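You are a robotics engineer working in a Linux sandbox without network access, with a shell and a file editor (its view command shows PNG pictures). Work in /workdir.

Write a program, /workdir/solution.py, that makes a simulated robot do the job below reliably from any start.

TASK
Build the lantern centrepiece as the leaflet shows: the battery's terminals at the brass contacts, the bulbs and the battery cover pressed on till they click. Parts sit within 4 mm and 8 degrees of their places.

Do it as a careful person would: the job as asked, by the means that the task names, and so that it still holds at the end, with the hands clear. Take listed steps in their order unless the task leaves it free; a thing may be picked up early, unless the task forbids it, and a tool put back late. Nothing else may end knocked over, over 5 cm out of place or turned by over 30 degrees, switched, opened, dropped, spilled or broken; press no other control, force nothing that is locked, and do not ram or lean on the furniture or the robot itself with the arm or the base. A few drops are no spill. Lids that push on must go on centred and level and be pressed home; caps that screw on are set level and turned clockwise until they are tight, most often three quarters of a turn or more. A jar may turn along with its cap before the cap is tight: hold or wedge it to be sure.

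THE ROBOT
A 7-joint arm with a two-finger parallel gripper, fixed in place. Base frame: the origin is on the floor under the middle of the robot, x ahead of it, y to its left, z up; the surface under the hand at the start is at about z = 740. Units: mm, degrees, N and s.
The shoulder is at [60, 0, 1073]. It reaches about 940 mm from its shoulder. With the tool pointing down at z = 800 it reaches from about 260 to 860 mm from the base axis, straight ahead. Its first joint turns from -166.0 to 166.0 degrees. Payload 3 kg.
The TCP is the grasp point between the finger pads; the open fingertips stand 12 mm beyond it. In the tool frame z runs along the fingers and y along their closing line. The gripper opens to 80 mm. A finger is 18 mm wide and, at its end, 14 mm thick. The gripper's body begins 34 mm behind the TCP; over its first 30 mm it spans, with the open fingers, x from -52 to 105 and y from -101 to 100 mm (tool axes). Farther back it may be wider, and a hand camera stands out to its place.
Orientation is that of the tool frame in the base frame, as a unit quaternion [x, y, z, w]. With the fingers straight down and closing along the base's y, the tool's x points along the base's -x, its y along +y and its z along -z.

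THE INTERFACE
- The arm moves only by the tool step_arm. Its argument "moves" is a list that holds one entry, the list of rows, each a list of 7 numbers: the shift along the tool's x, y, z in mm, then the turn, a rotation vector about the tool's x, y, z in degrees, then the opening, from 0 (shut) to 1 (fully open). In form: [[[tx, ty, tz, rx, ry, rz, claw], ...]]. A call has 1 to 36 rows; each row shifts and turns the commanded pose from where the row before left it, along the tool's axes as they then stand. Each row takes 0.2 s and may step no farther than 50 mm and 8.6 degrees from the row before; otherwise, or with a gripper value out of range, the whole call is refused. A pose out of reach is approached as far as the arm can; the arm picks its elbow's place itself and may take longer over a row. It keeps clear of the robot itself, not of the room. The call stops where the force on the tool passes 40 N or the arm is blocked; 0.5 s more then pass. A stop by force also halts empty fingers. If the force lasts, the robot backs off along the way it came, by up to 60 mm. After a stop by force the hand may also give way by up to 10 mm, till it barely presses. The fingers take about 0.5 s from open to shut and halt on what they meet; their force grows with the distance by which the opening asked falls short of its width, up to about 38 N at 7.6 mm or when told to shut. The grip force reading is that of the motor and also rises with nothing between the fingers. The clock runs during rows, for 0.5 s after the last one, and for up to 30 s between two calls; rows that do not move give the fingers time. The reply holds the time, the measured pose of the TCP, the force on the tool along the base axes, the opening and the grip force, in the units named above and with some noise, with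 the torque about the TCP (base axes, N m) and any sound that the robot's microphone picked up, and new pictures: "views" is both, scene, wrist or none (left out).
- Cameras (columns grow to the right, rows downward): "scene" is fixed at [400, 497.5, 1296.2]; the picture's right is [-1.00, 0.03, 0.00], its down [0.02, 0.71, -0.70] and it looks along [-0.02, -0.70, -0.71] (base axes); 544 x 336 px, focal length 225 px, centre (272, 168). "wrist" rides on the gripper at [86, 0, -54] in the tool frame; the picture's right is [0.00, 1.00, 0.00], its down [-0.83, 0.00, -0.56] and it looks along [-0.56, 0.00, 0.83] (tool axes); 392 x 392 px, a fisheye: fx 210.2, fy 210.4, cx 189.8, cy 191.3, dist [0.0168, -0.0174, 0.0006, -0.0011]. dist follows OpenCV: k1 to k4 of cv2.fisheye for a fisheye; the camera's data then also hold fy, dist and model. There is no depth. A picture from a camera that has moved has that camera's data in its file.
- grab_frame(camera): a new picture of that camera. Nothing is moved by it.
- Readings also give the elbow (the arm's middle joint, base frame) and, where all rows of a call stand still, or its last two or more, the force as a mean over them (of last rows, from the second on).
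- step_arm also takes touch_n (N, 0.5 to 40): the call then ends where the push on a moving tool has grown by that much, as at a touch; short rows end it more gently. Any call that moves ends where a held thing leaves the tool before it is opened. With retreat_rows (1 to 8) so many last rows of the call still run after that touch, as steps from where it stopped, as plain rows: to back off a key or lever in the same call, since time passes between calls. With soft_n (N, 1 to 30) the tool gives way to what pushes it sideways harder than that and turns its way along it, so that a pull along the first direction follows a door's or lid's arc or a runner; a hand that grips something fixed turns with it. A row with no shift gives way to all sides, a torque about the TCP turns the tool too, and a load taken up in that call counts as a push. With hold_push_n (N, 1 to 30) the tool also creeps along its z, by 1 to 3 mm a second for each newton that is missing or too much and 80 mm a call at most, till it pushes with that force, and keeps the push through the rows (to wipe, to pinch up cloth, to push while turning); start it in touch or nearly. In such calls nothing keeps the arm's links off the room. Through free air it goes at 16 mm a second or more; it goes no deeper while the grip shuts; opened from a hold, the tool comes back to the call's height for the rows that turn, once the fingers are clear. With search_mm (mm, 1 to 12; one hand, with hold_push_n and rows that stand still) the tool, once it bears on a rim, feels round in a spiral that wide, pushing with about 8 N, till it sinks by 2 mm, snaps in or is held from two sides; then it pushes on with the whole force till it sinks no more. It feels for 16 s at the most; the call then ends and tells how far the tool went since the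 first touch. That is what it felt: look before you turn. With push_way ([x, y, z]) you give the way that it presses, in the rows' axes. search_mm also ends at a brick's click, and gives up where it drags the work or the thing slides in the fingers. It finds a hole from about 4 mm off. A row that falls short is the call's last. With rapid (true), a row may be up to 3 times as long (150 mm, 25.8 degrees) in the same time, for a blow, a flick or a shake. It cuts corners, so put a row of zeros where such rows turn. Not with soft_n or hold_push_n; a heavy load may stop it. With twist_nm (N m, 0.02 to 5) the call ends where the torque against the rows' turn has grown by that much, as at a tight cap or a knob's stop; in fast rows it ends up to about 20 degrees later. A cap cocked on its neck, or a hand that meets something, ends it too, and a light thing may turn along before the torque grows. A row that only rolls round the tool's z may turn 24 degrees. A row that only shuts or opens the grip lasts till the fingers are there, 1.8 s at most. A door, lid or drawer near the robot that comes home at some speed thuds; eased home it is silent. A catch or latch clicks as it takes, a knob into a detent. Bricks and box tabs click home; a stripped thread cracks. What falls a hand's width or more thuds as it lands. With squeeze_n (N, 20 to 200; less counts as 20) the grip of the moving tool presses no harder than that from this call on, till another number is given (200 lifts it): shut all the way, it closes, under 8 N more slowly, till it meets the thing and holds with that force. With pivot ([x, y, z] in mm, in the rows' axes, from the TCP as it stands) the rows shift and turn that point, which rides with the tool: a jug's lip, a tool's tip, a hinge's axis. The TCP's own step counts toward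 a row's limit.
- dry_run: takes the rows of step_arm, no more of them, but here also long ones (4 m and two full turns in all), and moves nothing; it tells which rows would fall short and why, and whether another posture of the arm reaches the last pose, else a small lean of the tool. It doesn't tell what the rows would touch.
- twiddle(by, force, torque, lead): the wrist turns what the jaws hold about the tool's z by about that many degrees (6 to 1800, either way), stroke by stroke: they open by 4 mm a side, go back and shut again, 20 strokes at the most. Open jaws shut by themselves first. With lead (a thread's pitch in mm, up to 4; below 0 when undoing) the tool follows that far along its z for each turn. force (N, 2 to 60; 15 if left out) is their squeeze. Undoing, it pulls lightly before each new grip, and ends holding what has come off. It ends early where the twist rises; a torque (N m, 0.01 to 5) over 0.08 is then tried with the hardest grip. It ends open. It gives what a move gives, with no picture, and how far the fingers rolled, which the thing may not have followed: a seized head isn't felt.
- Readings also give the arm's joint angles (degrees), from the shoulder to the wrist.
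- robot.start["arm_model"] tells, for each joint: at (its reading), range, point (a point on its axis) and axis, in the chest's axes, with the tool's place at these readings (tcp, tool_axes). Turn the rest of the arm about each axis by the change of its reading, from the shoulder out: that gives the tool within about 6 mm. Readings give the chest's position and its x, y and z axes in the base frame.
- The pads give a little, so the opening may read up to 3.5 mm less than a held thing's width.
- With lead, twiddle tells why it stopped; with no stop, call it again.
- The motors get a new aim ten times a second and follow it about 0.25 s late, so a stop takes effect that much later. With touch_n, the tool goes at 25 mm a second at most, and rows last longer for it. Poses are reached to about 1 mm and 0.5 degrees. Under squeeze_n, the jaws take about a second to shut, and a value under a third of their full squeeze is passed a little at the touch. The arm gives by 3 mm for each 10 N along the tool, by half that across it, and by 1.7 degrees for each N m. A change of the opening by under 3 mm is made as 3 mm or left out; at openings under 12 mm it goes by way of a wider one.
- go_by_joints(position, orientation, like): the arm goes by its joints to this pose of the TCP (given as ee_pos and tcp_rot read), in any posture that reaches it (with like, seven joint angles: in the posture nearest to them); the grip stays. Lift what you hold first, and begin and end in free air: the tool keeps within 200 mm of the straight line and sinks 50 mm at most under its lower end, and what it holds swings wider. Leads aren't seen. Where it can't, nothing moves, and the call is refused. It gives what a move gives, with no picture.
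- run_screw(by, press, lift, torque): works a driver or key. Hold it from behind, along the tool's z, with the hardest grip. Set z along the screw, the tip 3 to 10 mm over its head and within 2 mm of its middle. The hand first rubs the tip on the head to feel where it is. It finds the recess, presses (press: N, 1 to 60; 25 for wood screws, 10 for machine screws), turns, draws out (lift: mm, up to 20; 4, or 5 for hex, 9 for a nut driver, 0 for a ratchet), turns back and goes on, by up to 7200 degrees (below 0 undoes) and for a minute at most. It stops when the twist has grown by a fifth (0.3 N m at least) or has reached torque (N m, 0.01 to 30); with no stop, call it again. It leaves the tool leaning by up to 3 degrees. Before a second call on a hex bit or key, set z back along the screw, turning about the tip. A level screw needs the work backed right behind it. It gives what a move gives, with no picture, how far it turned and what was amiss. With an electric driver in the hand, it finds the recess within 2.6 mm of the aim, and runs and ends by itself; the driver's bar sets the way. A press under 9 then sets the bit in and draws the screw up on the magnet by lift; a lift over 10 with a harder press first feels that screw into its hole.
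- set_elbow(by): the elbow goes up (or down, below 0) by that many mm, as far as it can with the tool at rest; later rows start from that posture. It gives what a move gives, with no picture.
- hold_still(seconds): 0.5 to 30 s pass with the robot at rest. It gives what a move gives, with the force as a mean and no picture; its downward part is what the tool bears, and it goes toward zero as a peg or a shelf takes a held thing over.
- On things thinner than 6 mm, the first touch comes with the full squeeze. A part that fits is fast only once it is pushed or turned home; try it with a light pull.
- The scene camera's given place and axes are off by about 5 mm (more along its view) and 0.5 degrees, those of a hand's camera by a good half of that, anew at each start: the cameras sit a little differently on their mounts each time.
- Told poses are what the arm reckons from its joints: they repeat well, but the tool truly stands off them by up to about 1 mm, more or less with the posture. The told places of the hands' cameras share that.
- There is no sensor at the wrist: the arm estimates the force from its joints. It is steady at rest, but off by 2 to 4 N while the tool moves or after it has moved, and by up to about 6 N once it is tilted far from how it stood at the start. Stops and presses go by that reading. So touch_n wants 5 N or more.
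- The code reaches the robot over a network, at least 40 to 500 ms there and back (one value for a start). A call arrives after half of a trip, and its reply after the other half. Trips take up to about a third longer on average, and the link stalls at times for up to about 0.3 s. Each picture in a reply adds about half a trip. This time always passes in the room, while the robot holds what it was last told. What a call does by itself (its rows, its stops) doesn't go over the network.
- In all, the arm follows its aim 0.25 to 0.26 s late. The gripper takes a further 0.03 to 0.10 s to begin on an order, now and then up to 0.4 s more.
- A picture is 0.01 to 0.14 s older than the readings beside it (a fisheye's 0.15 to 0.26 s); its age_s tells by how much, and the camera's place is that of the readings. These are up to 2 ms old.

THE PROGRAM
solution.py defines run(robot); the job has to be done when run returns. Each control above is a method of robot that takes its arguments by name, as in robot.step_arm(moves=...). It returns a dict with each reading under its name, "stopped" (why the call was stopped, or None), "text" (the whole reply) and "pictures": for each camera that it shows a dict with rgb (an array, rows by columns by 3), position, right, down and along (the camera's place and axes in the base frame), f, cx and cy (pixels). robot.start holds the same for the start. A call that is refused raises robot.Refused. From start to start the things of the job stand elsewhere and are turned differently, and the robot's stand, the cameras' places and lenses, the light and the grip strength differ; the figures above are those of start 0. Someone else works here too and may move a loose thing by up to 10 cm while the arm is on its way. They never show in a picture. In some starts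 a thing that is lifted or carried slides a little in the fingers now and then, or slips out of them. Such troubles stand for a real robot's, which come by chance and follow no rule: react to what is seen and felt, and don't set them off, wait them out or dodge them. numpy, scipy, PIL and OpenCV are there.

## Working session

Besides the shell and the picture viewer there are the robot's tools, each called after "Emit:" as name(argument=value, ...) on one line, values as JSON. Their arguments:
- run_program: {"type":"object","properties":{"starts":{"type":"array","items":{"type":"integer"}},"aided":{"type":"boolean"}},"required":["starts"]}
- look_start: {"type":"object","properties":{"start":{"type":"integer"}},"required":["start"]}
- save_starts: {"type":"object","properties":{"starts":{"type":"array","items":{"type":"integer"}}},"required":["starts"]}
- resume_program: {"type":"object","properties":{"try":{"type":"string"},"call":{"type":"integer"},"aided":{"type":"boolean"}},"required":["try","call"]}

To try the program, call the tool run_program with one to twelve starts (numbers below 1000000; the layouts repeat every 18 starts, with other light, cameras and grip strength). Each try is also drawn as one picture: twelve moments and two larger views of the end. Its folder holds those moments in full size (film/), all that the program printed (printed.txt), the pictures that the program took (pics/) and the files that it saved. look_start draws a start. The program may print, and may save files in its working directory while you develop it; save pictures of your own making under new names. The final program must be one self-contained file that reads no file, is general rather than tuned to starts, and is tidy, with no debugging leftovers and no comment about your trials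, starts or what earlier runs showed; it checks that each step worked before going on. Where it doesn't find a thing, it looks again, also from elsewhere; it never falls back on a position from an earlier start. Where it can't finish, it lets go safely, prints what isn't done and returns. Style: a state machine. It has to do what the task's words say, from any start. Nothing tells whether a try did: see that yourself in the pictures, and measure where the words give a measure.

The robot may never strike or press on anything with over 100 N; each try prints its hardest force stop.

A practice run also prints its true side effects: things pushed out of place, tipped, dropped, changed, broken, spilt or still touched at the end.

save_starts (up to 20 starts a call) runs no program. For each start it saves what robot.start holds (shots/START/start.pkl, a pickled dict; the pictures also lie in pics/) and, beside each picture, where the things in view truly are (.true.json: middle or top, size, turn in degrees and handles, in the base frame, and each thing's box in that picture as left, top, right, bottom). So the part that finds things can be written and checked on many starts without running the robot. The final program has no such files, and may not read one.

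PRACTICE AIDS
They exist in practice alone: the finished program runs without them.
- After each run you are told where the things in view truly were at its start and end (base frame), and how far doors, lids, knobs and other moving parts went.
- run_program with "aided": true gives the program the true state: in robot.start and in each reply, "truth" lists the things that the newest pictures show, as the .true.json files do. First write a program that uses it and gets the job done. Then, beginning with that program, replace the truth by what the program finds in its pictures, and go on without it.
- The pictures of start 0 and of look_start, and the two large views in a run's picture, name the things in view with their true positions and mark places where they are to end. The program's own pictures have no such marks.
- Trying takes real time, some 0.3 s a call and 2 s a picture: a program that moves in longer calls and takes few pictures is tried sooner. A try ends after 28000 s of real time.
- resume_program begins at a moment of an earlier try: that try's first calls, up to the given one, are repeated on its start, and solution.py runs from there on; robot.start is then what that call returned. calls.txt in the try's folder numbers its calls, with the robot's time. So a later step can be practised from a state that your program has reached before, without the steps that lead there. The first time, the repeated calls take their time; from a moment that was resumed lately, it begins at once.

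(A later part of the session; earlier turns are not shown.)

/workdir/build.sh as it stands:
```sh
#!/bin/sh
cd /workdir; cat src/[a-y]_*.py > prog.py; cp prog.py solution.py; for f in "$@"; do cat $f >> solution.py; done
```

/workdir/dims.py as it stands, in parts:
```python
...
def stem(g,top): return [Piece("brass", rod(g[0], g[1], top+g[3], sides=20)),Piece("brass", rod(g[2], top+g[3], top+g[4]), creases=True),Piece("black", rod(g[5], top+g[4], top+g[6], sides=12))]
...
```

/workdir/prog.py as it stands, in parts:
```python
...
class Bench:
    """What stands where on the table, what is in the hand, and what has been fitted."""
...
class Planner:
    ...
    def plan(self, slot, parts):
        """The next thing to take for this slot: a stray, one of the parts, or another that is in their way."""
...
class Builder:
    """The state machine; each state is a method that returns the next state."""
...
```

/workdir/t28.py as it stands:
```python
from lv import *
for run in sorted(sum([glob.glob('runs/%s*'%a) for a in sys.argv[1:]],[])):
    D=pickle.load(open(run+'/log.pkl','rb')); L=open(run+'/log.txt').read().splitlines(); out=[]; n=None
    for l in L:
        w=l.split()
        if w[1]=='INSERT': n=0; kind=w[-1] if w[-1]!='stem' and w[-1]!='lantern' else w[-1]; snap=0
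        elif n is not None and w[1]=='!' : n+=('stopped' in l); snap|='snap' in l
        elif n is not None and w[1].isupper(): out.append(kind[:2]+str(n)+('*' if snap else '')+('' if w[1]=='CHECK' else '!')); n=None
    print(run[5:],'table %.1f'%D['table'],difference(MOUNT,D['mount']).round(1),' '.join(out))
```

Emit:
run_program(starts=[107,108,109,110,111,112,113,114,115,116,117,118], aided=true)

```text
start 107: the program ran to its end; ended at 1033 s after 871 calls; force stops 0; side effects: none; picture: runs/027_start107/film.png
truly, at the start (base frame, mm): oak centrepiece foot middle [589.0, 122.0, 754.0], turned -87.0 degrees; short stem middle [797.0, 381.0, 769.0], turned -136.0 degrees; small white lantern middle [654.0, -199.0, 763.0], turned 108.0 degrees; medium stem middle [445.0, 451.0, 781.0], turned -100.0 degrees; small yellow lantern middle [355.0, -9.0, 763.0], turned 39.0 degrees; long stem middle [537.0, 483.0, 794.0], turned 105.0 degrees; small red lantern middle [720.0, -18.0, 763.0], turned 41.0 degrees; medium stem middle [853.0, 431.0, 781.0], turned 154.0 degrees; small yellow lantern middle [744.0, -129.0, 763.0], turned 76.0 degrees; short stem middle [654.0, 374.0, 769.0], turned 42.0 degrees; small white lantern middle [529.0, -271.0, 763.0], turned -135.0 degrees; block battery middle [746.0, 165.0, 748.0], turned -50.0 degrees; lantern bulb middle [483.0, 373.0, 748.0], turned 70.0 degrees; lantern bulb middle [560.0, 333.0, 748.0], turned 102.0 degrees; lantern bulb middle [572.0, 416.0, 748.0], turned 40.0 degrees; lantern bulb middle [625.0, 481.0, 748.0], turned -5.0 degrees
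truly, at the end (base frame, mm): oak centrepiece foot middle [589.0, 122.0, 754.0], turned -87.0 degrees; short stem middle [627.0, -16.0, 777.0], turned -174.0 degrees; small white lantern middle [628.0, -15.0, 821.0], turned 158.0 degrees; medium stem middle [616.0, 194.0, 789.0], turned -115.0 degrees; small yellow lantern middle [624.0, 54.0, 846.0], turned -1.0 degrees; long stem middle [620.0, 123.0, 802.0], turned 73.0 degrees; small red lantern middle [621.0, 124.0, 871.0], turned -72.0 degrees; medium stem middle [623.0, 54.0, 789.0], turned -45.0 degrees; small yellow lantern middle [617.0, 194.0, 846.0], turned 126.0 degrees; short stem middle [613.0, 263.0, 777.0], turned 70.0 degrees; small white lantern middle [613.0, 264.0, 821.0], turned -87.0 degrees; battery cover middle [567.0, 121.0, 776.0], turned 93.0 degrees; stem holder middle [720.0, 460.0, 750.0], turned -90.0 degrees
151 the cover has slid in the fingers
422 pressing the bulb home
496 pressing the bulb home
576 pressing the bulb home
636 bulb put aside
776 bulb put aside
860 the white lantern has slid in the fingers
1033 The centrepiece is built.

start 108: the program ran to its end; ended at 912 s after 727 calls; force stops 0; side effects: none; picture: runs/027_start108/film.png
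truly, at the start (base frame, mm): oak centrepiece foot middle [552.0, -107.0, 754.0], turned 22.0 degrees; short stem middle [471.0, 43.0, 769.0], turned 165.0 degrees; small white lantern middle [668.0, -479.0, 763.0], turned 95.0 degrees; medium stem middle [548.0, 126.0, 781.0], turned 84.0 degrees; small yellow lantern middle [527.0, -299.0, 763.0], turned 146.0 degrees; long stem middle [806.0, 295.0, 794.0], turned -37.0 degrees; small red lantern middle [615.0, -321.0, 763.0], turned 90.0 degrees; medium stem middle [540.0, 247.0, 781.0], turned -90.0 degrees; small yellow lantern middle [786.0, -304.0, 763.0], turned 155.0 degrees; short stem middle [475.0, 159.0, 769.0], turned -131.0 degrees; small white lantern middle [491.0, -442.0, 763.0], turned -42.0 degrees; block battery middle [775.0, -148.0, 748.0], turned -107.0 degrees; lantern bulb middle [631.0, 60.0, 748.0], turned 38.0 degrees; lantern bulb middle [598.0, 290.0, 748.0], turned 164.0 degrees; lantern bulb middle [450.0, 366.0, 748.0], turned 177.0 degrees; lantern bulb middle [663.0, 267.0, 748.0], turned -72.0 degrees
truly, at the end (base frame, mm): oak centrepiece foot middle [552.0, -107.0, 754.0], turned 22.0 degrees; short stem middle [411.0, -131.0, 777.0], turned 135.0 degrees; small white lantern middle [672.0, -27.0, 821.0], turned 161.0 degrees; medium stem middle [606.0, -53.0, 789.0], turned 65.0 degrees; small yellow lantern middle [476.0, -106.0, 846.0], turned 167.0 degrees; long stem middle [541.0, -79.0, 802.0], turned -88.0 degrees; small red lantern middle [541.0, -79.0, 871.0], turned 112.0 degrees; medium stem middle [476.0, -105.0, 789.0], turned -126.0 degrees; small yellow lantern middle [606.0, -54.0, 846.0], turned 176.0 degrees; short stem middle [671.0, -27.0, 777.0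], turned -110.0 degrees; small white lantern middle [412.0, -131.0, 821.0], turned -21.0 degrees; battery cover middle [561.0, -128.0, 776.0], turned -158.0 degrees; stem holder middle [720.0, 260.0, 750.0], turned -90.0 degrees
543 the bulb is not where it was seen
589 bulb put aside
670 bulb put aside
912 The centrepiece is built.

start 109: the program ran to its end; ended at 1089 s after 697 calls; force stops 0; side effects: none; picture: runs/027_start109/film.png
truly, at the start (base frame, mm): oak centrepiece foot middle [597.0, 66.0, 754.0], turned -92.0 degrees; short stem middle [549.0, 276.0, 769.0], turned -105.0 degrees; small white lantern middle [738.0, -287.0, 763.0], turned 17.0 degrees; medium stem middle [706.0, -7.0, 781.0], turned -62.0 degrees; small yellow lantern middle [493.0, -202.0, 763.0], turned 14.0 degrees; long stem middle [648.0, 482.0, 794.0], turned 137.0 degrees; small red lantern middle [658.0, -167.0, 763.0], turned 67.0 degrees; medium stem middle [664.0, 423.0, 781.0], turned -165.0 degrees; small yellow lantern middle [937.0, -166.0, 763.0], turned 59.0 degrees; short stem middle [492.0, 36.0, 769.0], turned 27.0 degrees; small white lantern middle [496.0, -370.0, 763.0], turned -151.0 degrees; block battery middle [755.0, -88.0, 748.0], turned -84.0 degrees; lantern bulb middle [501.0, 212.0, 748.0], turned 142.0 degrees; lantern bulb middle [392.0, 246.0, 748.0], turned 113.0 degrees; lantern bulb middle [569.0, 329.0, 748.0], turned 28.0 degrees; lantern bulb middle [622.0, 292.0, 748.0], turned 123.0 degrees
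truly, at the end (base frame, mm): oak centrepiece foot middle [597.0, 66.0, 754.0], turned -92.0 degrees; short stem middle [623.0, -75.0, 777.0], turned -158.0 degrees; small white lantern middle [623.0, -75.0, 821.0], turned 73.0 degrees; medium stem middle [630.0, 135.0, 789.0], turned -43.0 degrees; small yellow lantern middle [631.0, 135.0, 846.0], turned 73.0 degrees; long stem middle [627.0, 65.0, 802.0], turned 109.0 degrees; small red lantern middle [628.0, 65.0, 871.0], turned 156.0 degrees; medium stem middle [625.0, -5.0, 789.0], turned 135.0 degrees; small yellow lantern middle [625.0, -6.0, 846.0], turned -99.0 degrees; small white lantern middle [633.0, 205.0, 821.0], turned -77.0 degrees; battery cover middle [574.0, 67.0, 776.0], turned -92.0 degrees; stem holder middle [720.0, 360.0, 750.0], turned -90.0 degrees; leaflet middle [914.0, 103.0, 873.0], turned -89.0 degrees
679 the bulb has slid in the fingers
984 yellow lantern put aside
1087 The centrepiece is built.

start 110: the program ran to its end; ended at 897 s after 686 calls; force stops 0; side effects: none; picture: runs/027_start110/film.png
truly, at the start (base frame, mm): oak centrepiece foot middle [465.0, 116.0, 754.0], turned 176.0 degrees; short stem middle [676.0, 282.0, 769.0], turned -126.0 degrees; small white lantern middle [649.0, -253.0, 763.0], turned -128.0 degrees; medium stem middle [733.0, 296.0, 781.0], turned 180.0 degrees; small yellow lantern middle [525.0, -28.0, 763.0], turned 180.0 degrees; long stem middle [518.0, 611.0, 794.0], turned -114.0 degrees; small red lantern middle [600.0, -54.0, 763.0], turned 90.0 degrees; medium stem middle [819.0, 443.0, 781.0], turned 178.0 degrees; small yellow lantern middle [674.0, -136.0, 763.0], turned -59.0 degrees; short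 stem middle [516.0, 243.0, 769.0], turned -139.0 degrees; small white lantern middle [447.0, -225.0, 763.0], turned 38.0 degrees; block battery middle [727.0, 18.0, 748.0], turned 2.0 degrees; lantern bulb middle [609.0, 239.0, 748.0], turned 20.0 degrees; lantern bulb middle [432.0, 373.0, 748.0], turned 26.0 degrees; lantern bulb middle [496.0, 457.0, 748.0], turned 19.0 degrees; lantern bulb middle [572.0, 343.0, 748.0], turned -165.0 degrees
truly, at the end (base frame, mm): oak centrepiece foot middle [465.0, 116.0, 754.0], turned 176.0 degrees; small white lantern middle [322.0, 95.0, 821.0], turned 93.0 degrees; small yellow lantern middle [393.0, 90.0, 846.0], turned 100.0 degrees; long stem middle [463.0, 85.0, 802.0], turned -152.0 degrees; small red lantern middle [462.0, 85.0, 871.0], turned 73.0 degrees; small yellow lantern middle [533.0, 80.0, 846.0], turned -50.0 degrees; small white lantern middle [602.0, 76.0, 821.0], turned 64.0 degrees; lantern bulb middle [393.0, 90.0, 838.0], turned 110.0 degrees; lantern bulb middle [324.0, 95.0, 813.0], turned 96.0 degrees; battery cover middle [466.0, 138.0, 776.0], turned 176.0 degrees
193 medium stem put aside
748 the white lantern has slid in the fingers
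896 The centrepiece is built.

start 111: the program ran to its end; ended at 1176 s after 795 calls; force stops 0; side effects: none; picture: runs/027_start111/film.png
truly, at the start (base frame, mm): oak centrepiece foot middle [605.0, 138.0, 754.0], turned -99.0 degrees; short stem middle [606.0, 575.0, 769.0], turned -60.0 degrees; small white lantern middle [810.0, -115.0, 763.0], turned -71.0 degrees; medium stem middle [753.0, 134.0, 781.0], turned 22.0 degrees; small yellow lantern middle [610.0, -99.0, 763.0], turned -50.0 degrees; long stem middle [712.0, 581.0, 794.0], turned -128.0 degrees; small red lantern middle [696.0, -126.0, 763.0], turned -100.0 degrees; medium stem middle [759.0, 244.0, 781.0], turned 17.0 degrees; small yellow lantern middle [791.0, -258.0, 763.0], turned 39.0 degrees; short stem middle [842.0, 191.0, 769.0], turned 159.0 degrees; small white lantern middle [700.0, -303.0, 763.0], turned 48.0 degrees; block battery middle [853.0, 68.0, 748.0], turned 101.0 degrees; lantern bulb middle [480.0, 298.0, 748.0], turned -62.0 degrees; lantern bulb middle [593.0, 361.0, 748.0], turned 16.0 degrees; lantern bulb middle [625.0, 495.0, 748.0], turned -42.0 degrees; lantern bulb middle [684.0, 383.0, 748.0], turned -97.0 degrees
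truly, at the end (base frame, mm): oak centrepiece foot middle [605.0, 138.0, 754.0], turned -99.0 degrees; short stem middle [612.0, -5.0, 777.0], turned -112.0 degrees; small white lantern middle [613.0, -5.0, 821.0], turned -34.0 degrees; medium stem middle [624.0, 64.0, 789.0], turned 11.0 degrees; small yellow lantern middle [625.0, 63.0, 846.0], turned -106.0 degrees; long stem middle [635.0, 133.0, 802.0], turned 14.0 degrees; small red lantern middle [636.0, 132.0, 871.0], turned -64.0 degrees; medium stem middle [646.0, 202.0, 789.0], turned 36.0 degrees; small yellow lantern middle [647.0, 202.0, 846.0], turned 73.0 degrees; short stem middle [658.0, 272.0, 777.0], turned -166.0 degrees; small white lantern middle [657.0, 271.0, 821.0], turned 98.0 degrees; battery cover middle [583.0, 142.0, 776.0], turned 81.0 degrees
203 medium stem put aside
243 short stem put aside
686 bulb put aside
767 the bulb is not where it was seen
893 bulb put aside
1175 The centrepiece is built.

start 112: the program ran to its end; ended at 825 s after 666 calls; force stops 0; side effects: none; picture: runs/027_start112/film.png
truly, at the start (base frame, mm): oak centrepiece foot middle [442.0, 150.0, 754.0], turned -179.0 degrees; short stem middle [639.0, 320.0, 769.0], turned -59.0 degrees; small white lantern middle [557.0, -214.0, 763.0], turned -134.0 degrees; medium stem middle [617.0, 562.0, 781.0], turned 179.0 degrees; small yellow lantern middle [491.0, -49.0, 763.0], turned 36.0 degrees; long stem middle [426.0, 355.0, 794.0], turned -83.0 degrees; small red lantern middle [753.0, -99.0, 763.0], turned 107.0 degrees; medium stem middle [665.0, 385.0, 781.0], turned -136.0 degrees; small yellow lantern middle [722.0, -238.0, 763.0], turned 127.0 degrees; short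 stem middle [751.0, 119.0, 769.0], turned -24.0 degrees; small white lantern middle [351.0, -202.0, 763.0], turned -42.0 degrees; block battery middle [635.0, -58.0, 748.0], turned -134.0 degrees; lantern bulb middle [438.0, 259.0, 748.0], turned -74.0 degrees; lantern bulb middle [460.0, 408.0, 748.0], turned -29.0 degrees; lantern bulb middle [383.0, 434.0, 748.0], turned -161.0 degrees; lantern bulb middle [580.0, 241.0, 754.0], turned 56.0 degrees
truly, at the end (base frame, mm): oak centrepiece foot middle [442.0, 151.0, 754.0], turned -179.0 degrees; small white lantern middle [583.0, 122.0, 821.0], turned -106.0 degrees; medium stem middle [373.0, 119.0, 789.0], turned -14.0 degrees; small yellow lantern middle [373.0, 120.0, 846.0], turned 49.0 degrees; long stem middle [443.0, 120.0, 802.0], turned -133.0 degrees; small red lantern middle [443.0, 120.0, 871.0], turned 109.0 degrees; medium stem middle [513.0, 121.0, 789.0], turned -153.0 degrees; small yellow lantern middle [513.0, 122.0, 846.0], turned 143.0 degrees; small white lantern middle [301.0, 119.0, 821.0], turned 37.0 degrees; lantern bulb middle [303.0, 119.0, 813.0], turned 89.0 degrees; battery cover middle [442.0, 173.0, 776.0], turned -179.0 degrees
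149 the cover is not where it was seen
180 the cover has slid in the fingers
183 the cover has slid in the fingers
824 The centrepiece is built.

start 113: the program ran to its end; ended at 894 s after 742 calls; force stops 0; side effects: none; picture: runs/027_start113/film.png
truly, at the start (base frame, mm): oak centrepiece foot middle [541.0, 136.0, 754.0], turned -87.0 degrees; short stem middle [462.0, 404.0, 769.0], turned -8.0 degrees; small white lantern middle [560.0, -202.0, 763.0], turned 174.0 degrees; medium stem middle [556.0, 448.0, 781.0], turned -174.0 degrees; small yellow lantern middle [565.0, -99.0, 763.0], turned -108.0 degrees; long stem middle [799.0, 506.0, 794.0], turned 129.0 degrees; small red lantern middle [669.0, 12.0, 763.0], turned -177.0 degrees; medium stem middle [620.0, 551.0, 781.0], turned 11.0 degrees; small yellow lantern middle [806.0, -95.0, 763.0], turned -75.0 degrees; short stem middle [739.0, 285.0, 769.0], turned -43.0 degrees; small white lantern middle [652.0, -276.0, 763.0], turned -108.0 degrees; block battery middle [749.0, 16.0, 748.0], turned -17.0 degrees; lantern bulb middle [620.0, 383.0, 754.0], turned 91.0 degrees; lantern bulb middle [518.0, 517.0, 748.0], turned 12.0 degrees; lantern bulb middle [566.0, 627.0, 748.0], turned 85.0 degrees; lantern bulb middle [578.0, 372.0, 748.0], turned -176.0 degrees
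truly, at the end (base frame, mm): oak centrepiece foot middle [541.0, 136.0, 754.0], turned -87.0 degrees; short stem middle [564.0, 277.0, 777.0], turned -19.0 degrees; small white lantern middle [580.0, -2.0, 821.0], turned -138.0 degrees; medium stem middle [568.0, 207.0, 789.0], turned 156.0 degrees; small yellow lantern middle [576.0, 67.0, 846.0], turned -120.0 degrees; long stem middle [572.0, 138.0, 802.0], turned -68.0 degrees; small red lantern middle [573.0, 138.0, 871.0], turned 65.0 degrees; medium stem middle [575.0, 68.0, 789.0], turned -28.0 degrees; small yellow lantern middle [568.0, 207.0, 846.0], turned -27.0 degrees; short stem middle [580.0, -2.0, 777.0], turned -56.0 degrees; small white lantern middle [565.0, 277.0, 821.0], turned -46.0 degrees; battery cover middle [519.0, 135.0, 776.0], turned 93.0 degrees; stem holder middle [720.0, 460.0, 750.0], turned -90.0 degrees; leaflet middle [922.0, 252.0, 873.0], turned -93.0 degrees
488 bulb put aside
573 bulb put aside
651 bulb put aside
893 The centrepiece is built.

start 114: the program ran to its end; ended at 815 s after 671 calls; force stops 0; side effects: none; picture: runs/027_start114/film.png
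truly, at the start (base frame, mm): oak centrepiece foot middle [465.0, 148.0, 754.0], turned -170.0 degrees; short stem middle [548.0, 575.0, 769.0], turned -169.0 degrees; small white lantern middle [671.0, -206.0, 763.0], turned 29.0 degrees; medium stem middle [676.0, 143.0, 781.0], turned 101.0 degrees; small yellow lantern middle [413.0, -20.0, 763.0], turned -115.0 degrees; long stem middle [584.0, 486.0, 794.0], turned 80.0 degrees; small red lantern middle [520.0, -56.0, 763.0], turned -20.0 degrees; medium stem middle [617.0, 592.0, 781.0], turned 51.0 degrees; small yellow lantern middle [678.0, -51.0, 763.0], turned -84.0 degrees; short stem middle [778.0, 328.0, 769.0], turned 172.0 degrees; small white lantern middle [605.0, -54.0, 763.0], turned 92.0 degrees; block battery middle [724.0, 82.0, 748.0], turned -3.0 degrees; lantern bulb middle [459.0, 270.0, 748.0], turned -126.0 degrees; lantern bulb middle [579.0, 312.0, 748.0], turned 95.0 degrees; lantern bulb middle [492.0, 356.0, 748.0], turned 116.0 degrees; lantern bulb middle [521.0, 294.0, 748.0], turned -179.0 degrees
truly, at the end (base frame, mm): oak centrepiece foot middle [465.0, 148.0, 754.0], turned -170.0 degrees; small white lantern middle [333.0, 94.0, 821.0], turned -81.0 degrees; medium stem middle [539.0, 130.0, 789.0], turned 97.0 degrees; small yellow lantern middle [402.0, 106.0, 846.0], turned -91.0 degrees; long stem middle [471.0, 118.0, 802.0], turned 53.0 degrees; small red lantern middle [472.0, 119.0, 871.0], turned 4.0 degrees; medium stem middle [401.0, 106.0, 789.0], turned 179.0 degrees; small yellow lantern middle [540.0, 130.0, 846.0], turned -73.0 degrees; small white lantern middle [609.0, 143.0, 821.0], turned 105.0 degrees; lantern bulb middle [333.0, 94.0, 813.0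], turned 89.0 degrees; battery cover middle [461.0, 170.0, 776.0], turned 10.0 degrees
814 The centrepiece is built.

start 115: the program ran to its end; ended at 905 s after 741 calls; force stops 0; side effects: none; picture: runs/027_start115/film.png
truly, at the start (base frame, mm): oak centrepiece foot middle [570.0, 73.0, 754.0], turned 99.0 degrees; short stem middle [665.0, 502.0, 769.0], turned -10.0 degrees; small white lantern middle [782.0, -257.0, 763.0], turned -103.0 degrees; medium stem middle [661.0, 450.0, 781.0], turned -25.0 degrees; small yellow lantern middle [541.0, -187.0, 763.0], turned -22.0 degrees; long stem middle [476.0, 307.0, 794.0], turned -30.0 degrees; small red lantern middle [666.0, -169.0, 763.0], turned -157.0 degrees; medium stem middle [650.0, 300.0, 781.0], turned -151.0 degrees; small yellow lantern middle [825.0, -133.0, 763.0], turned -133.0 degrees; short stem middle [724.0, 59.0, 769.0], turned 104.0 degrees; small white lantern middle [616.0, -328.0, 763.0], turned 31.0 degrees; block battery middle [720.0, -2.0, 748.0], turned 3.0 degrees; lantern bulb middle [571.0, 372.0, 748.0], turned -170.0 degrees; lantern bulb middle [646.0, 348.0, 748.0], turned 2.0 degrees; lantern bulb middle [567.0, 416.0, 748.0], turned 35.0 degrees; lantern bulb middle [702.0, 357.0, 748.0], turned 93.0 degrees
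truly, at the end (base frame, mm): oak centrepiece foot middle [570.0, 73.0, 754.0], turned 99.0 degrees; short stem middle [519.0, 206.0, 777.0], turned -61.0 degrees; small white lantern middle [518.0, 206.0, 821.0], turned -50.0 degrees; medium stem middle [530.0, 137.0, 789.0], turned -47.0 degrees; small yellow lantern middle [552.0, -2.0, 846.0], turned 18.0 degrees; long stem middle [540.0, 68.0, 802.0], turned -64.0 degrees; small red lantern middle [541.0, 69.0, 871.0], turned -102.0 degrees; medium stem middle [551.0, -1.0, 789.0], turned 172.0 degrees; small yellow lantern middle [530.0, 137.0, 846.0], turned -79.0 degrees; small white lantern middle [562.0, -71.0, 821.0], turned 100.0 degrees; lantern bulb middle [530.0, 137.0, 838.0], turned 12.0 degrees; battery cover middle [593.0, 76.0, 776.0], turned 98.0 degrees; stem holder middle [770.0, 410.0, 750.0], turned -90.0 degrees
396 bulb put aside
472 bulb put aside
592 bulb put aside
670 bulb put aside
694 the bulb has slid in the fingers
904 The centrepiece is built.

start 116: the program ran to its end; ended at 854 s after 684 calls; force stops 0; side effects: none; picture: runs/027_start116/film.png
truly, at the start (base frame, mm): oak centrepiece foot middle [531.0, 134.0, 754.0], turned 3.0 degrees; short stem middle [627.0, 384.0, 769.0], turned 35.0 degrees; small white lantern middle [628.0, -195.0, 763.0], turned 162.0 degrees; medium stem middle [565.0, 505.0, 781.0], turned -154.0 degrees; small yellow lantern middle [499.0, -47.0, 763.0], turned 137.0 degrees; long stem middle [853.0, 377.0, 794.0], turned -32.0 degrees; small red lantern middle [642.0, -40.0, 763.0], turned -163.0 degrees; medium stem middle [648.0, 558.0, 781.0], turned 123.0 degrees; small yellow lantern middle [758.0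, -169.0, 763.0], turned -174.0 degrees; short stem middle [687.0, 377.0, 769.0], turned 83.0 degrees; small white lantern middle [484.0, -173.0, 763.0], turned -13.0 degrees; block battery middle [733.0, -11.0, 748.0], turned -74.0 degrees; lantern bulb middle [557.0, 311.0, 748.0], turned 111.0 degrees; lantern bulb middle [398.0, 321.0, 748.0], turned 12.0 degrees; lantern bulb middle [410.0, 550.0, 748.0], turned -109.0 degrees; lantern bulb middle [546.0, 437.0, 748.0], turned -35.0 degrees
truly, at the end (base frame, mm): oak centrepiece foot middle [531.0, 134.0, 754.0], turned 3.0 degrees; small white lantern middle [391.0, 157.0, 821.0], turned 174.0 degrees; medium stem middle [460.0, 160.0, 789.0], turned -177.0 degrees; small yellow lantern middle [600.0, 169.0, 846.0], turned 138.0 degrees; long stem middle [529.0, 164.0, 802.0], turned 148.0 degrees; small red lantern middle [529.0, 165.0, 871.0], turned -161.0 degrees; medium stem middle [600.0, 169.0, 789.0], turned 110.0 degrees; small yellow lantern middle [460.0, 160.0, 846.0], turned -155.0 degrees; small white lantern middle [670.0, 173.0, 821.0], turned 24.0 degrees; lantern bulb middle [390.0, 156.0, 813.0], turned 105.0 degrees; battery cover middle [533.0, 112.0, 776.0], turned -177.0 degrees; stem holder middle [720.0, 460.0, 750.0], turned -90.0 degrees
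162 the cover has slid in the fingers
689 carry: the white lantern is no longer between the fingers
853 The centrepiece is built.

start 117: the program ran to its end; ended at 947 s after 660 calls; force stops 0; side effects: none; picture: runs/027_start117/film.png
truly, at the start (base frame, mm): oak centrepiece foot middle [467.0, 41.0, 754.0], turned -115.0 degrees; short stem middle [645.0, 100.0, 769.0], turned -17.0 degrees; small white lantern middle [715.0, -272.0, 763.0], turned 109.0 degrees; medium stem middle [770.0, 164.0, 781.0], turned -29.0 degrees; small yellow lantern middle [480.0, -207.0, 763.0], turned -51.0 degrees; long stem middle [642.0, 450.0, 794.0], turned -3.0 degrees; small red lantern middle [733.0, -149.0, 763.0], turned -167.0 degrees; medium stem middle [718.0, 545.0, 781.0], turned 51.0 degrees; small yellow lantern middle [863.0, -209.0, 763.0], turned 139.0 degrees; short stem middle [667.0, 285.0, 769.0], turned 23.0 degrees; small white lantern middle [716.0, -363.0, 763.0], turned -170.0 degrees; block battery middle [782.0, 23.0, 748.0], turned 178.0 degrees; lantern bulb middle [472.0, 325.0, 748.0], turned 107.0 degrees; lantern bulb middle [601.0, 395.0, 748.0], turned -3.0 degrees; lantern bulb middle [551.0, 530.0, 748.0], turned 108.0 degrees; lantern bulb middle [639.0, 354.0, 748.0], turned -143.0 degrees
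truly, at the end (base frame, mm): oak centrepiece foot middle [467.0, 41.0, 754.0], turned -115.0 degrees; short stem middle [555.0, 154.0, 777.0], turned -10.0 degrees; small white lantern middle [555.0, 154.0, 821.0], turned 128.0 degrees; medium stem middle [525.0, 91.0, 789.0], turned -40.0 degrees; small yellow lantern middle [525.0, 91.0, 846.0], turned -1.0 degrees; long stem middle [495.0, 28.0, 802.0], turned -35.0 degrees; small red lantern middle [495.0, 28.0, 871.0], turned -146.0 degrees; medium stem middle [465.0, -36.0, 789.0], turned -166.0 degrees; small yellow lantern middle [465.0, -36.0, 846.0], turned -109.0 degrees; short stem middle [435.0, -98.0, 777.0], turned -48.0 degrees; small white lantern middle [435.0, -99.0, 821.0], turned -134.0 degrees; battery cover middle [447.0, 51.0, 776.0], turned 64.0 degrees
946 The centrepiece is built.

start 118: the program ran to its end; ended at 982 s after 740 calls; force stops 0; side effects: none; picture: runs/027_start118/film.png
truly, at the start (base frame, mm): oak centrepiece foot middle [613.0, 98.0, 754.0], turned -91.0 degrees; short stem middle [700.0, 518.0, 769.0], turned -4.0 degrees; small white lantern middle [740.0, -250.0, 763.0], turned -68.0 degrees; medium stem middle [822.0, 256.0, 781.0], turned -25.0 degrees; small yellow lantern middle [607.0, -178.0, 763.0], turned 69.0 degrees; long stem middle [589.0, 578.0, 794.0], turned -7.0 degrees; small red lantern middle [796.0, -104.0, 763.0], turned -78.0 degrees; medium stem middle [557.0, 383.0, 781.0], turned -7.0 degrees; small yellow lantern middle [842.0, -232.0, 763.0], turned -73.0 degrees; short stem middle [701.0, 466.0, 769.0], turned -34.0 degrees; small white lantern middle [524.0, -285.0, 763.0], turned -69.0 degrees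; block battery middle [807.0, -8.0, 748.0], turned 155.0 degrees; lantern bulb middle [475.0, 230.0, 748.0], turned -142.0 degrees; lantern bulb middle [501.0, 333.0, 748.0], turned -70.0 degrees; lantern bulb middle [550.0, 435.0, 748.0], turned 170.0 degrees; lantern bulb middle [598.0, 317.0, 748.0], turned -1.0 degrees
truly, at the end (base frame, mm): oak centrepiece foot middle [613.0, 97.0, 754.0], turned -91.0 degrees; short stem middle [640.0, -43.0, 777.0], turned -19.0 degrees; small white lantern middle [641.0, -43.0, 821.0], turned -25.0 degrees; medium stem middle [642.0, 27.0, 789.0], turned -57.0 degrees; small yellow lantern middle [647.0, 166.0, 846.0], turned 113.0 degrees; long stem middle [644.0, 96.0, 802.0], turned -34.0 degrees; small red lantern middle [644.0, 96.0, 871.0], turned -40.0 degrees; medium stem middle [646.0, 167.0, 789.0], turned -26.0 degrees; small yellow lantern middle [643.0, 27.0, 846.0], turned -13.0 degrees; short stem middle [647.0, 237.0, 777.0], turned -46.0 degrees; small white lantern middle [648.0, 236.0, 821.0], turned -12.0 degrees; battery cover middle [591.0, 98.0, 776.0], turned -91.0 degrees; stem holder middle [770.0, 410.0, 750.0], turned -90.0 degrees; leaflet middle [960.0, 193.0, 873.0], turned -89.0 degrees
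545 bulb put aside
713 bulb put aside
982 The centrepiece is built.
```

```bash
cd /workdir && export OMP_NUM_THREADS=1 OPENBLAS_NUM_THREADS=1; python t41.py 027 | cut -c1-200; cp src/*.py src_v4/; grep -c "does not go in" runs/027*/log.txt | tr '\n' ' '; python t28.py 027 | cut -c1-220
```

```text
027_start107 bat [  0 -22  16] yaw 0 tilt 0 cov [0 0 0] yaw 87 tilt -1 worst 1.8 mm 0 deg [('bulb', 2, 'unseen')]
027_start108 bat [  0 -22  16] yaw 0 tilt 0 cov [0 0 0] yaw -22 tilt -1 worst 1.7 mm 0 deg [('bulb', 3, 'unseen')]
027_start109 bat [  0 -23  16] yaw 0 tilt 0 cov [  0 -23  36] yaw 0 tilt 0 worst 1.2 mm 0 deg OK
027_start110 bat [  1 -22  16] yaw 1 tilt 0 cov [0 0 0] yaw -176 tilt -1 worst 1.3 mm 0 deg [('bulb', 2, 'unseen')]
027_start111 bat [  0 -23  16] yaw 0 tilt 0 cov [0 0 0] yaw 99 tilt -1 worst 1.6 mm 0 deg [('bulb', 0, 'unseen')]
027_start112 bat [  1 -22  16] yaw -1 tilt 0 cov [0 0 0] yaw 179 tilt -1 worst 2.1 mm 0 deg [('bulb', 1, 'unseen')]
027_start113 bat [  1 -22  16] yaw 0 tilt 0 cov [  0 -22  36] yaw -180 tilt 0 worst 1.7 mm 0 deg OK
027_start114 bat [  1 -23  16] yaw 0 tilt 0 cov [  0 -22  36] yaw -180 tilt 0 worst 2.0 mm 0 deg OK
027_start115 bat [  0 -22  16] yaw 0 tilt 0 cov [0 0 0] yaw -99 tilt -1 worst 1.5 mm 0 deg [('bulb', 2, 'unseen')]
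027_start116 bat [  0 -21  16] yaw 0 tilt 0 cov [  1 -22  36] yaw -180 tilt 0 worst 1.5 mm 0 deg OK
027_start117 bat [  0 -22  16] yaw -1 tilt 0 cov [ -1 -22  36] yaw 179 tilt 0 worst 1.6 mm 0 deg OK
027_start118 bat [  0 -22  16] yaw -1 tilt 0 cov [0 0 0] yaw 91 tilt -1 worst 2.4 mm 0 deg [('bulb', 4, 'unseen')]
runs/027_start107/log.txt:0 runs/027_start108/log.txt:0 runs/027_start109/log.txt:0 runs/027_start110/log.txt:0 runs/027_start111/log.txt:0 runs/027_start112/log.txt:0 runs/027_start113/log.txt:0 runs/027_start114/log.txt:0 runs/027_start115/log.txt:0 runs/027_start116/log.txt:0 runs/027_start117/log.txt:0 runs/027_start118/log.txt:0 027_start107 table 740.1 [ 1.4 -0.8 -0.8  0.  -0.  -0.2] ba0 co1* st0 st0 st0 st0 st0 bu1 bu1 bu2 bu1* bu1* la0! la1 la1 la1 la1 la1
027_start108 table 740.0 [-2.9  1.  -0.6  0.  -0.1 -0.1] ba0 co1* st1 st0 st0 st0 st1 bu1* bu1* bu3* bu1* bu1* la1 la1 la1 la1 la1
027_start109 table 740.7 [-1.8 -1.9  0.1 -0.1 -0.1 -0.1] ba0 co1* st0 st1 st0 st1 st0 bu1* bu1* bu1* bu2* bu3* la1 la1 la1 la1 la1
027_start110 table 739.1 [ 0.5 -0.3 -2.8  0.4  0.1 -0.1] ba2 co1* st1 st1 st1 st1 st0 bu3* bu1* bu1* bu1* bu1* la1 la0 la1 la1 la1
027_start111 table 739.9 [-4.9 -0.7  0.5 -0.3  0.2 -0.1] ba0 co1* st1 st1 st1 st0 st0 bu1* bu1* bu3* bu3* bu1* la1 la1 la1 la1 la1
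027_start112 table 739.5 [-0.9  1.4 -2.7 -0.1  0.3 -0.3] ba0 co1* st1 st1 st0 st1 st1 bu1* bu1* bu1* bu1* bu2* la1 la1 la1 la1 la1
027_start113 table 739.7 [-0.4  1.9  3.8 -0.4 -0.2 -0.2] ba0 co1* st1 st1 st0 st0 st0 bu1* bu1* bu3* bu1* bu3* la1 la1 la1 la1 la1
027_start114 table 740.0 [-6.9  4.1  5.7 -0.2 -0.1 -0.1] ba0 co1* st2 st1 st1 st1 st0 bu1* bu1* bu3* bu1* bu1* la1 la1 la1 la1 la1
027_start115 table 739.8 [ 1.7 -0.4 -4.7 -0.   0.1 -0.1] ba0 co1* st0 st1 st1 st1 st0 bu1* bu1* bu1* bu1* bu1* la1 la1 la1 la1 la1
027_start116 table 741.8 [-3.4  0.5  0.3  0.  -0.1 -0.1] ba0 co1* st0 st0 st0 st0 st1 bu1* bu1* bu1* bu1* bu2* la2 la1 la1 la1 la1
027_start117 table 740.0 [-2.7 -0.1  4.   0.   0.2 -0.4] ba0 co1* st0 st1 st0 st0 st0 bu1* bu1* bu1* bu1* bu3* la1 la1 la1 la1 la1
027_start118 table 740.1 [ 0.8 -1.6 -2.9 -0.2  0.2 -0.3] ba0 co1* st1 st0 st0 st1 st1 bu1* bu1* bu3* bu3* bu3* la1 la1 la1 la0 la0
```

```bash
cd /workdir && cat > drop3.py <<'E'

# ======== development: fake readings, to exercise the rare branches ========
_D=Counter()
_mh=Builder.measure_hold
def _hold(self,view):
    import sys
    r=_mh(self,view); k=self.bench.held.kind
    if sys._getframe(1).f_code.co_name=='grasp' and k in('bulb','medium stem') and not _D[k] and not self.plan.rough:
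        _D[k]=1; self.held_width+=1
    return r
Builder.measure_hold=_hold
_tg=Bench.target
def _target(self,slot,views):
    k=('bulb','red lantern')[int(self.foot.pose[0,3])%2]
    if slot.kind==k and slot.stem.kind=='long stem' and _D['t']<2: _D['t']+=1; return None
    return _tg(self,slot,views)
Bench.target=_target
_sp=Bench.standing_proud
def _proud(self,slot,views):
    import sys
    k=('cover','white lantern')[int(self.foot.pose[1,3])%2]
    if sys._getframe(1).f_code.co_name=='inspect' and slot.kind==k and not _D['i']: _D['i']=1; return None
    return _sp(self,slot,views)
Bench.standing_proud=_proud
E
./build.sh tail.py drop3.py && python -c "import solution"
```

```text
(no output)
```

Emit:
run_program(starts=[119,120,121,122,123,124], aided=true)

```text
start 119: the program ran to its end; ended at 1420 s after 1069 calls; force stops 0; side effects: none; picture: runs/028_start119/film.png
truly, at the start (base frame, mm): oak centrepiece foot middle [517.0, 85.0, 754.0], turned -95.0 degrees; short stem middle [520.0, 457.0, 769.0], turned -120.0 degrees; small white lantern middle [706.0, -314.0, 763.0], turned 63.0 degrees; medium stem middle [664.0, 534.0, 781.0], turned -33.0 degrees; small yellow lantern middle [573.0, -144.0, 763.0], turned 47.0 degrees; long stem middle [458.0, 526.0, 794.0], turned -16.0 degrees; small red lantern middle [722.0, -184.0, 763.0], turned -117.0 degrees; medium stem middle [791.0, 293.0, 781.0], turned -59.0 degrees; small yellow lantern middle [829.0, -177.0, 763.0], turned 132.0 degrees; short stem middle [741.0, 564.0, 769.0], turned 78.0 degrees; small white lantern middle [571.0, -251.0, 763.0], turned 101.0 degrees; block battery middle [697.0, 87.0, 748.0], turned -21.0 degrees; lantern bulb middle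 [563.0, 310.0, 748.0], turned -175.0 degrees; lantern bulb middle [492.0, 307.0, 748.0], turned 2.0 degrees; lantern bulb middle [576.0, 471.0, 748.0], turned -28.0 degrees; lantern bulb middle [612.0, 336.0, 748.0], turned -25.0 degrees
truly, at the end (base frame, mm): oak centrepiece foot middle [517.0, 85.0, 754.0], turned -95.0 degrees; short stem middle [559.0, 222.0, 777.0], turned 179.0 degrees; small white lantern middle [536.0, -56.0, 821.0], turned 113.0 degrees; medium stem middle [554.0, 153.0, 789.0], turned -53.0 degrees; small yellow lantern middle [553.0, 152.0, 846.0], turned 2.0 degrees; long stem middle [547.0, 82.0, 802.0], turned -64.0 degrees; small red lantern middle [547.0, 82.0, 871.0], turned -77.0 degrees; medium stem middle [541.0, 13.0, 789.0], turned -83.0 degrees; small yellow lantern middle [542.0, 12.0, 846.0], turned 165.0 degrees; short stem middle [535.0, -57.0, 777.0], turned -156.0 degrees; small white lantern middle [560.0, 223.0, 821.0], turned 153.0 degrees; battery cover middle [494.0, 87.0, 776.0], turned -95.0 degrees; stem holder middle [720.0, 360.0, 750.0], turned -90.0 degrees
260 the medium stem is working loose
328 medium stem put aside
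523 the bulb is working loose
730 bulb put aside
815 bulb put aside
841 insert: the long stem is not seen in its hole
867 insert: the long stem is not seen in its hole
967 bulb put aside
1040 the long stem lies in its place
1319 the white lantern is not where it was seen
1405 the white lantern lies in its place
1420 The centrepiece is built.

start 120: the program ran to its end; ended at 1363 s after 1032 calls; force stops 0; side effects: none; picture: runs/028_start120/film.png
truly, at the start (base frame, mm): oak centrepiece foot middle [591.0, 67.0, 754.0], turned -88.0 degrees; short stem middle [777.0, 275.0, 769.0], turned 175.0 degrees; small white lantern middle [674.0, -400.0, 763.0], turned -130.0 degrees; medium stem middle [579.0, 540.0, 781.0], turned -29.0 degrees; small yellow lantern middle [384.0, -90.0, 763.0], turned -17.0 degrees; long stem middle [850.0, 370.0, 794.0], turned -89.0 degrees; small red lantern middle [573.0, -220.0, 763.0], turned 98.0 degrees; medium stem middle [587.0, 294.0, 781.0], turned 15.0 degrees; small yellow lantern middle [744.0, -242.0, 763.0], turned -151.0 degrees; short stem middle [374.0, 342.0, 769.0], turned 52.0 degrees; small white lantern middle [453.0, -335.0, 763.0], turned 87.0 degrees; block battery middle [711.0, -51.0, 748.0], turned -169.0 degrees; lantern bulb middle [498.0, 131.0, 748.0], turned -71.0 degrees; lantern bulb middle [642.0, 351.0, 748.0], turned 78.0 degrees; lantern bulb middle [542.0, 416.0, 748.0], turned -179.0 degrees; lantern bulb middle [537.0, 299.0, 748.0], turned 132.0 degrees
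truly, at the end (base frame, mm): oak centrepiece foot middle [591.0, 67.0, 754.0], turned -88.0 degrees; short stem middle [627.0, -72.0, 777.0], turned 176.0 degrees; small white lantern middle [628.0, -72.0, 821.0], turned -57.0 degrees; medium stem middle [619.0, 138.0, 789.0], turned -61.0 degrees; small yellow lantern middle [625.0, -1.0, 846.0], turned 27.0 degrees; long stem middle [621.0, 68.0, 802.0], turned 87.0 degrees; small red lantern middle [622.0, 68.0, 871.0], turned 160.0 degrees; medium stem middle [624.0, -2.0, 789.0], turned -8.0 degrees; small yellow lantern middle [619.0, 139.0, 846.0], turned -100.0 degrees; short stem middle [617.0, 208.0, 777.0], turned 39.0 degrees; small white lantern middle [617.0, 208.0, 821.0], turned 161.0 degrees; battery cover middle [569.0, 66.0, 776.0], turned -88.0 degrees; stem holder middle [720.0, 360.0, 750.0], turned -90.0 degrees; leaflet middle [910.0, 92.0, 873.0], turned -88.0 degrees
158 the cover is not where it was seen
321 the medium stem is working loose
496 the bulb is working loose
761 bulb put aside
789 insert: the long stem is not seen in its hole
813 insert: the long stem is not seen in its hole
915 bulb put aside
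992 the long stem lies in its place
1258 the white lantern is not where it was seen
1345 the white lantern lies in its place
1362 The centrepiece is built.

start 121: the program ran to its end; ended at 2418 s after 1789 calls; force stops 0; side effects: none; picture: runs/028_start121/film.png
truly, at the start (base frame, mm): oak centrepiece foot middle [480.0, 195.0, 754.0], turned 105.0 degrees; short stem middle [651.0, 508.0, 769.0], turned -179.0 degrees; small white lantern middle [697.0, -171.0, 763.0], turned 172.0 degrees; medium stem middle [643.0, 101.0, 781.0], turned -13.0 degrees; small yellow lantern middle [573.0, -60.0, 763.0], turned -63.0 degrees; long stem middle [576.0, 433.0, 794.0], turned 40.0 degrees; small red lantern middle [728.0, -15.0, 763.0], turned 26.0 degrees; medium stem middle [703.0, 338.0, 781.0], turned 53.0 degrees; small yellow lantern middle [864.0, -110.0, 763.0], turned 20.0 degrees; short stem middle [707.0, 601.0, 769.0], turned 128.0 degrees; small white lantern middle [576.0, -140.0, 763.0], turned -173.0 degrees; block battery middle [757.0, 63.0, 748.0], turned -126.0 degrees; lantern bulb middle [699.0, 448.0, 748.0], turned -14.0 degrees; lantern bulb middle [515.0, 493.0, 748.0], turned 6.0 degrees; lantern bulb middle [623.0, 607.0, 748.0], turned -99.0 degrees; lantern bulb middle [668.0, 395.0, 748.0], turned 55.0 degrees
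truly, at the end (base frame, mm): oak centrepiece foot middle [480.0, 195.0, 754.0], turned 105.0 degrees; short stem middle [487.0, 52.0, 777.0], turned 130.0 degrees; small white lantern middle [488.0, 53.0, 821.0], turned -131.0 degrees; medium stem middle [469.0, 119.0, 789.0], turned -13.0 degrees; small yellow lantern middle [469.0, 120.0, 846.0], turned 14.0 degrees; long stem middle [624.0, -24.0, 751.0], turned 93.0 degrees; small red lantern middle [550.0, -122.0, 763.0], turned 32.0 degrees; medium stem middle [432.0, 255.0, 789.0], turned 77.0 degrees; small yellow lantern middle [432.0, 256.0, 846.0], turned 109.0 degrees; small white lantern middle [414.0, 322.0, 821.0], turned -142.0 degrees; lantern bulb middle [684.0, -20.0, 756.0], turned 94.0 degrees; battery cover middle [502.0, 201.0, 776.0], turned 105.0 degrees; leaflet middle [938.0, 168.0, 873.0], turned -93.0 degrees
147 battery put aside
341 long stem put aside
410 the medium stem is working loose
572 the bulb is not where it was seen
607 the bulb is working loose
785 bulb put aside
868 bulb put aside
1164 insert: the long stem is not seen in its hole
1180 insert: the long stem is not seen in its hole
1268 red lantern put aside
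2237 the long stem lies in its place
2267 the bulb has slid in the fingers
2281 bulb put aside
2417 Not done: bulb not fitted, red lantern not fitted

start 122: the program ran to its end; ended at 2993 s after 1984 calls; force stops 1, the hardest at 43 N; side effects: none; picture: runs/028_start122/film.png
truly, at the start (base frame, mm): oak centrepiece foot middle [401.0, -226.0, 754.0], turned 14.0 degrees; short stem middle [770.0, -131.0, 769.0], turned -132.0 degrees; small white lantern middle [436.0, -614.0, 763.0], turned -136.0 degrees; medium stem middle [727.0, -312.0, 781.0], turned 63.0 degrees; small yellow lantern middle [241.0, -439.0, 763.0], turned -102.0 degrees; long stem middle [503.0, 17.0, 794.0], turned 106.0 degrees; small red lantern middle [371.0, -539.0, 763.0], turned -143.0 degrees; medium stem middle [731.0, -165.0, 781.0], turned 128.0 degrees; small yellow lantern middle [328.0, -639.0, 763.0], turned 31.0 degrees; short stem middle [833.0, -338.0, 769.0], turned 121.0 degrees; small white lantern middle [125.0, -488.0, 763.0], turned -29.0 degrees; block battery middle [457.0, -525.0, 748.0], turned 175.0 degrees; lantern bulb middle [654.0, -137.0, 748.0], turned -108.0 degrees; lantern bulb middle [620.0, -75.0, 748.0], turned -165.0 degrees; lantern bulb middle [856.0, -56.0, 748.0], turned 11.0 degrees; lantern bulb middle [678.0, -85.0, 748.0], turned 120.0 degrees
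truly, at the end (base frame, mm): oak centrepiece foot middle [401.0, -226.0, 754.0], turned 14.0 degrees; short stem middle [529.0, -162.0, 777.0], turned 179.0 degrees; small white lantern middle [530.0, -163.0, 821.0], turned -93.0 degrees; medium stem middle [462.0, -179.0, 789.0], turned 60.0 degrees; small yellow lantern middle [326.0, -214.0, 846.0], turned -72.0 degrees; long stem middle [337.0, -161.0, 767.0], turned -9.0 degrees; small red lantern middle [165.0, -493.0, 763.0], turned -172.0 degrees; medium stem middle [325.0, -213.0, 789.0], turned -92.0 degrees; small yellow lantern middle [462.0, -179.0, 846.0], turned 60.0 degrees; short stem middle [258.0, -231.0, 777.0], turned -133.0 degrees; small white lantern middle [258.0, -230.0, 821.0], turned -168.0 degrees; lantern bulb middle [386.0, -190.0, 791.0], turned -129.0 degrees; battery cover middle [407.0, -248.0, 776.0], turned -166.0 degrees
354 the medium stem is working loose
549 the bulb is working loose
867 bulb put aside
1152 insert: the long stem is not seen in its hole
1169 insert: the long stem is not seen in its hole
1267 red lantern put aside
1467 the long stem lies in its place
1501 put_aside: the hand was stopped: stopped in row 2: the force on the tool passed its limit at 43 N (the readings are from after the stop); the commanded pose is now the measured one
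1533 bulb put aside
1636 the bulb has slid in the fingers
1691 the bulb is not where it was seen
2993 Not done: bulb not fitted, red lantern not fitted

start 123: the program ran to its end; ended at 1544 s after 1023 calls; force stops 0; side effects: none; picture: runs/028_start123/film.png
truly, at the start (base frame, mm): oak centrepiece foot middle [495.0, 81.0, 754.0], turned -172.0 degrees; short stem middle [692.0, 421.0, 769.0], turned -7.0 degrees; small white lantern middle [780.0, -293.0, 763.0], turned 144.0 degrees; medium stem middle [437.0, 344.0, 781.0], turned -2.0 degrees; small yellow lantern middle [505.0, -157.0, 763.0], turned -1.0 degrees; long stem middle [852.0, 418.0, 794.0], turned 100.0 degrees; small red lantern middle [720.0, -3.0, 763.0], turned -174.0 degrees; medium stem middle [841.0, 234.0, 781.0], turned -179.0 degrees; small yellow lantern middle [828.0, -159.0, 763.0], turned 27.0 degrees; short stem middle [506.0, 236.0, 769.0], turned -164.0 degrees; small white lantern middle [627.0, -154.0, 763.0], turned 71.0 degrees; block battery middle [825.0, 33.0, 748.0], turned -13.0 degrees; lantern bulb middle [558.0, 305.0, 748.0], turned -152.0 degrees; lantern bulb middle [460.0, 294.0, 748.0], turned -134.0 degrees; lantern bulb middle [614.0, 573.0, 748.0], turned 20.0 degrees; lantern bulb middle [597.0, 401.0, 748.0], turned 174.0 degrees
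truly, at the end (base frame, mm): oak centrepiece foot middle [495.0, 81.0, 754.0], turned -172.0 degrees; short stem middle [638.0, 70.0, 777.0], turned -30.0 degrees; small white lantern middle [361.0, 33.0, 821.0], turned -27.0 degrees; medium stem middle [568.0, 60.0, 789.0], turned -44.0 degrees; small yellow lantern middle [568.0, 61.0, 846.0], turned 26.0 degrees; long stem middle [499.0, 51.0, 802.0], turned -135.0 degrees; small red lantern middle [500.0, 51.0, 871.0], turned -134.0 degrees; medium stem middle [429.0, 42.0, 789.0], turned -55.0 degrees; small yellow lantern middle [429.0, 42.0, 846.0], turned 161.0 degrees; small white lantern middle [638.0, 69.0, 821.0], turned 97.0 degrees; battery cover middle [492.0, 104.0, 776.0], turned 8.0 degrees
345 the medium stem is working loose
549 the bulb is working loose
589 the bulb is not where it was seen
882 bulb put aside
910 insert: the long stem is not seen in its hole
930 insert: the long stem is not seen in its hole
1037 bulb put aside
1120 the long stem lies in its place
1429 the white lantern is not where it was seen
1527 the white lantern lies in its place
1542 The centrepiece is built.

start 124: the program ran to its end; ended at 1282 s after 1048 calls; force stops 0; side effects: none; picture: runs/028_start124/film.png
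truly, at the start (base frame, mm): oak centrepiece foot middle [501.0, 199.0, 754.0], turned -74.0 degrees; short stem middle [708.0, 345.0, 769.0], turned -167.0 degrees; small white lantern middle [787.0, -204.0, 763.0], turned -79.0 degrees; medium stem middle [477.0, 509.0, 781.0], turned 43.0 degrees; small yellow lantern middle [403.0, -48.0, 763.0], turned 90.0 degrees; long stem middle [646.0, 414.0, 794.0], turned -66.0 degrees; small red lantern middle [661.0, -6.0, 763.0], turned -69.0 degrees; medium stem middle [821.0, 416.0, 781.0], turned -150.0 degrees; small yellow lantern middle [813.0, -55.0, 763.0], turned -41.0 degrees; short stem middle [682.0, 616.0, 769.0], turned 162.0 degrees; small white lantern middle [533.0, -117.0, 763.0], turned -5.0 degrees; block battery middle [736.0, 81.0, 748.0], turned -98.0 degrees; lantern bulb middle [643.0, 337.0, 748.0], turned 38.0 degrees; lantern bulb middle [511.0, 436.0, 748.0], turned 21.0 degrees; lantern bulb middle [607.0, 569.0, 748.0], turned 75.0 degrees; lantern bulb middle [769.0, 355.0, 748.0], turned -166.0 degrees
truly, at the end (base frame, mm): oak centrepiece foot middle [501.0, 199.0, 754.0], turned -74.0 degrees; short stem middle [492.0, 342.0, 777.0], turned -104.0 degrees; small white lantern middle [493.0, 342.0, 821.0], turned -17.0 degrees; medium stem middle [511.0, 275.0, 789.0], turned 32.0 degrees; small yellow lantern middle [550.0, 140.0, 846.0], turned 144.0 degrees; long stem middle [531.0, 207.0, 802.0], turned -92.0 degrees; small red lantern middle [532.0, 207.0, 871.0], turned 7.0 degrees; medium stem middle [550.0, 140.0, 789.0], turned 19.0 degrees; small yellow lantern middle [511.0, 275.0, 846.0], turned 6.0 degrees; short stem middle [570.0, 73.0, 777.0], turned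 -61.0 degrees; small white lantern middle [570.0, 72.0, 821.0], turned 51.0 degrees; battery cover middle [480.0, 193.0, 776.0], turned 106.0 degrees
274 the medium stem is working loose
429 the bulb is working loose
616 bulb put aside
706 bulb put aside
738 insert: the long stem is not seen in its hole
759 insert: the long stem is not seen in its hole
846 bulb put aside
911 the long stem lies in its place
971 pressing the bulb home
1190 the white lantern is not where it was seen
1267 the white lantern lies in its place
1281 The centrepiece is built.
```

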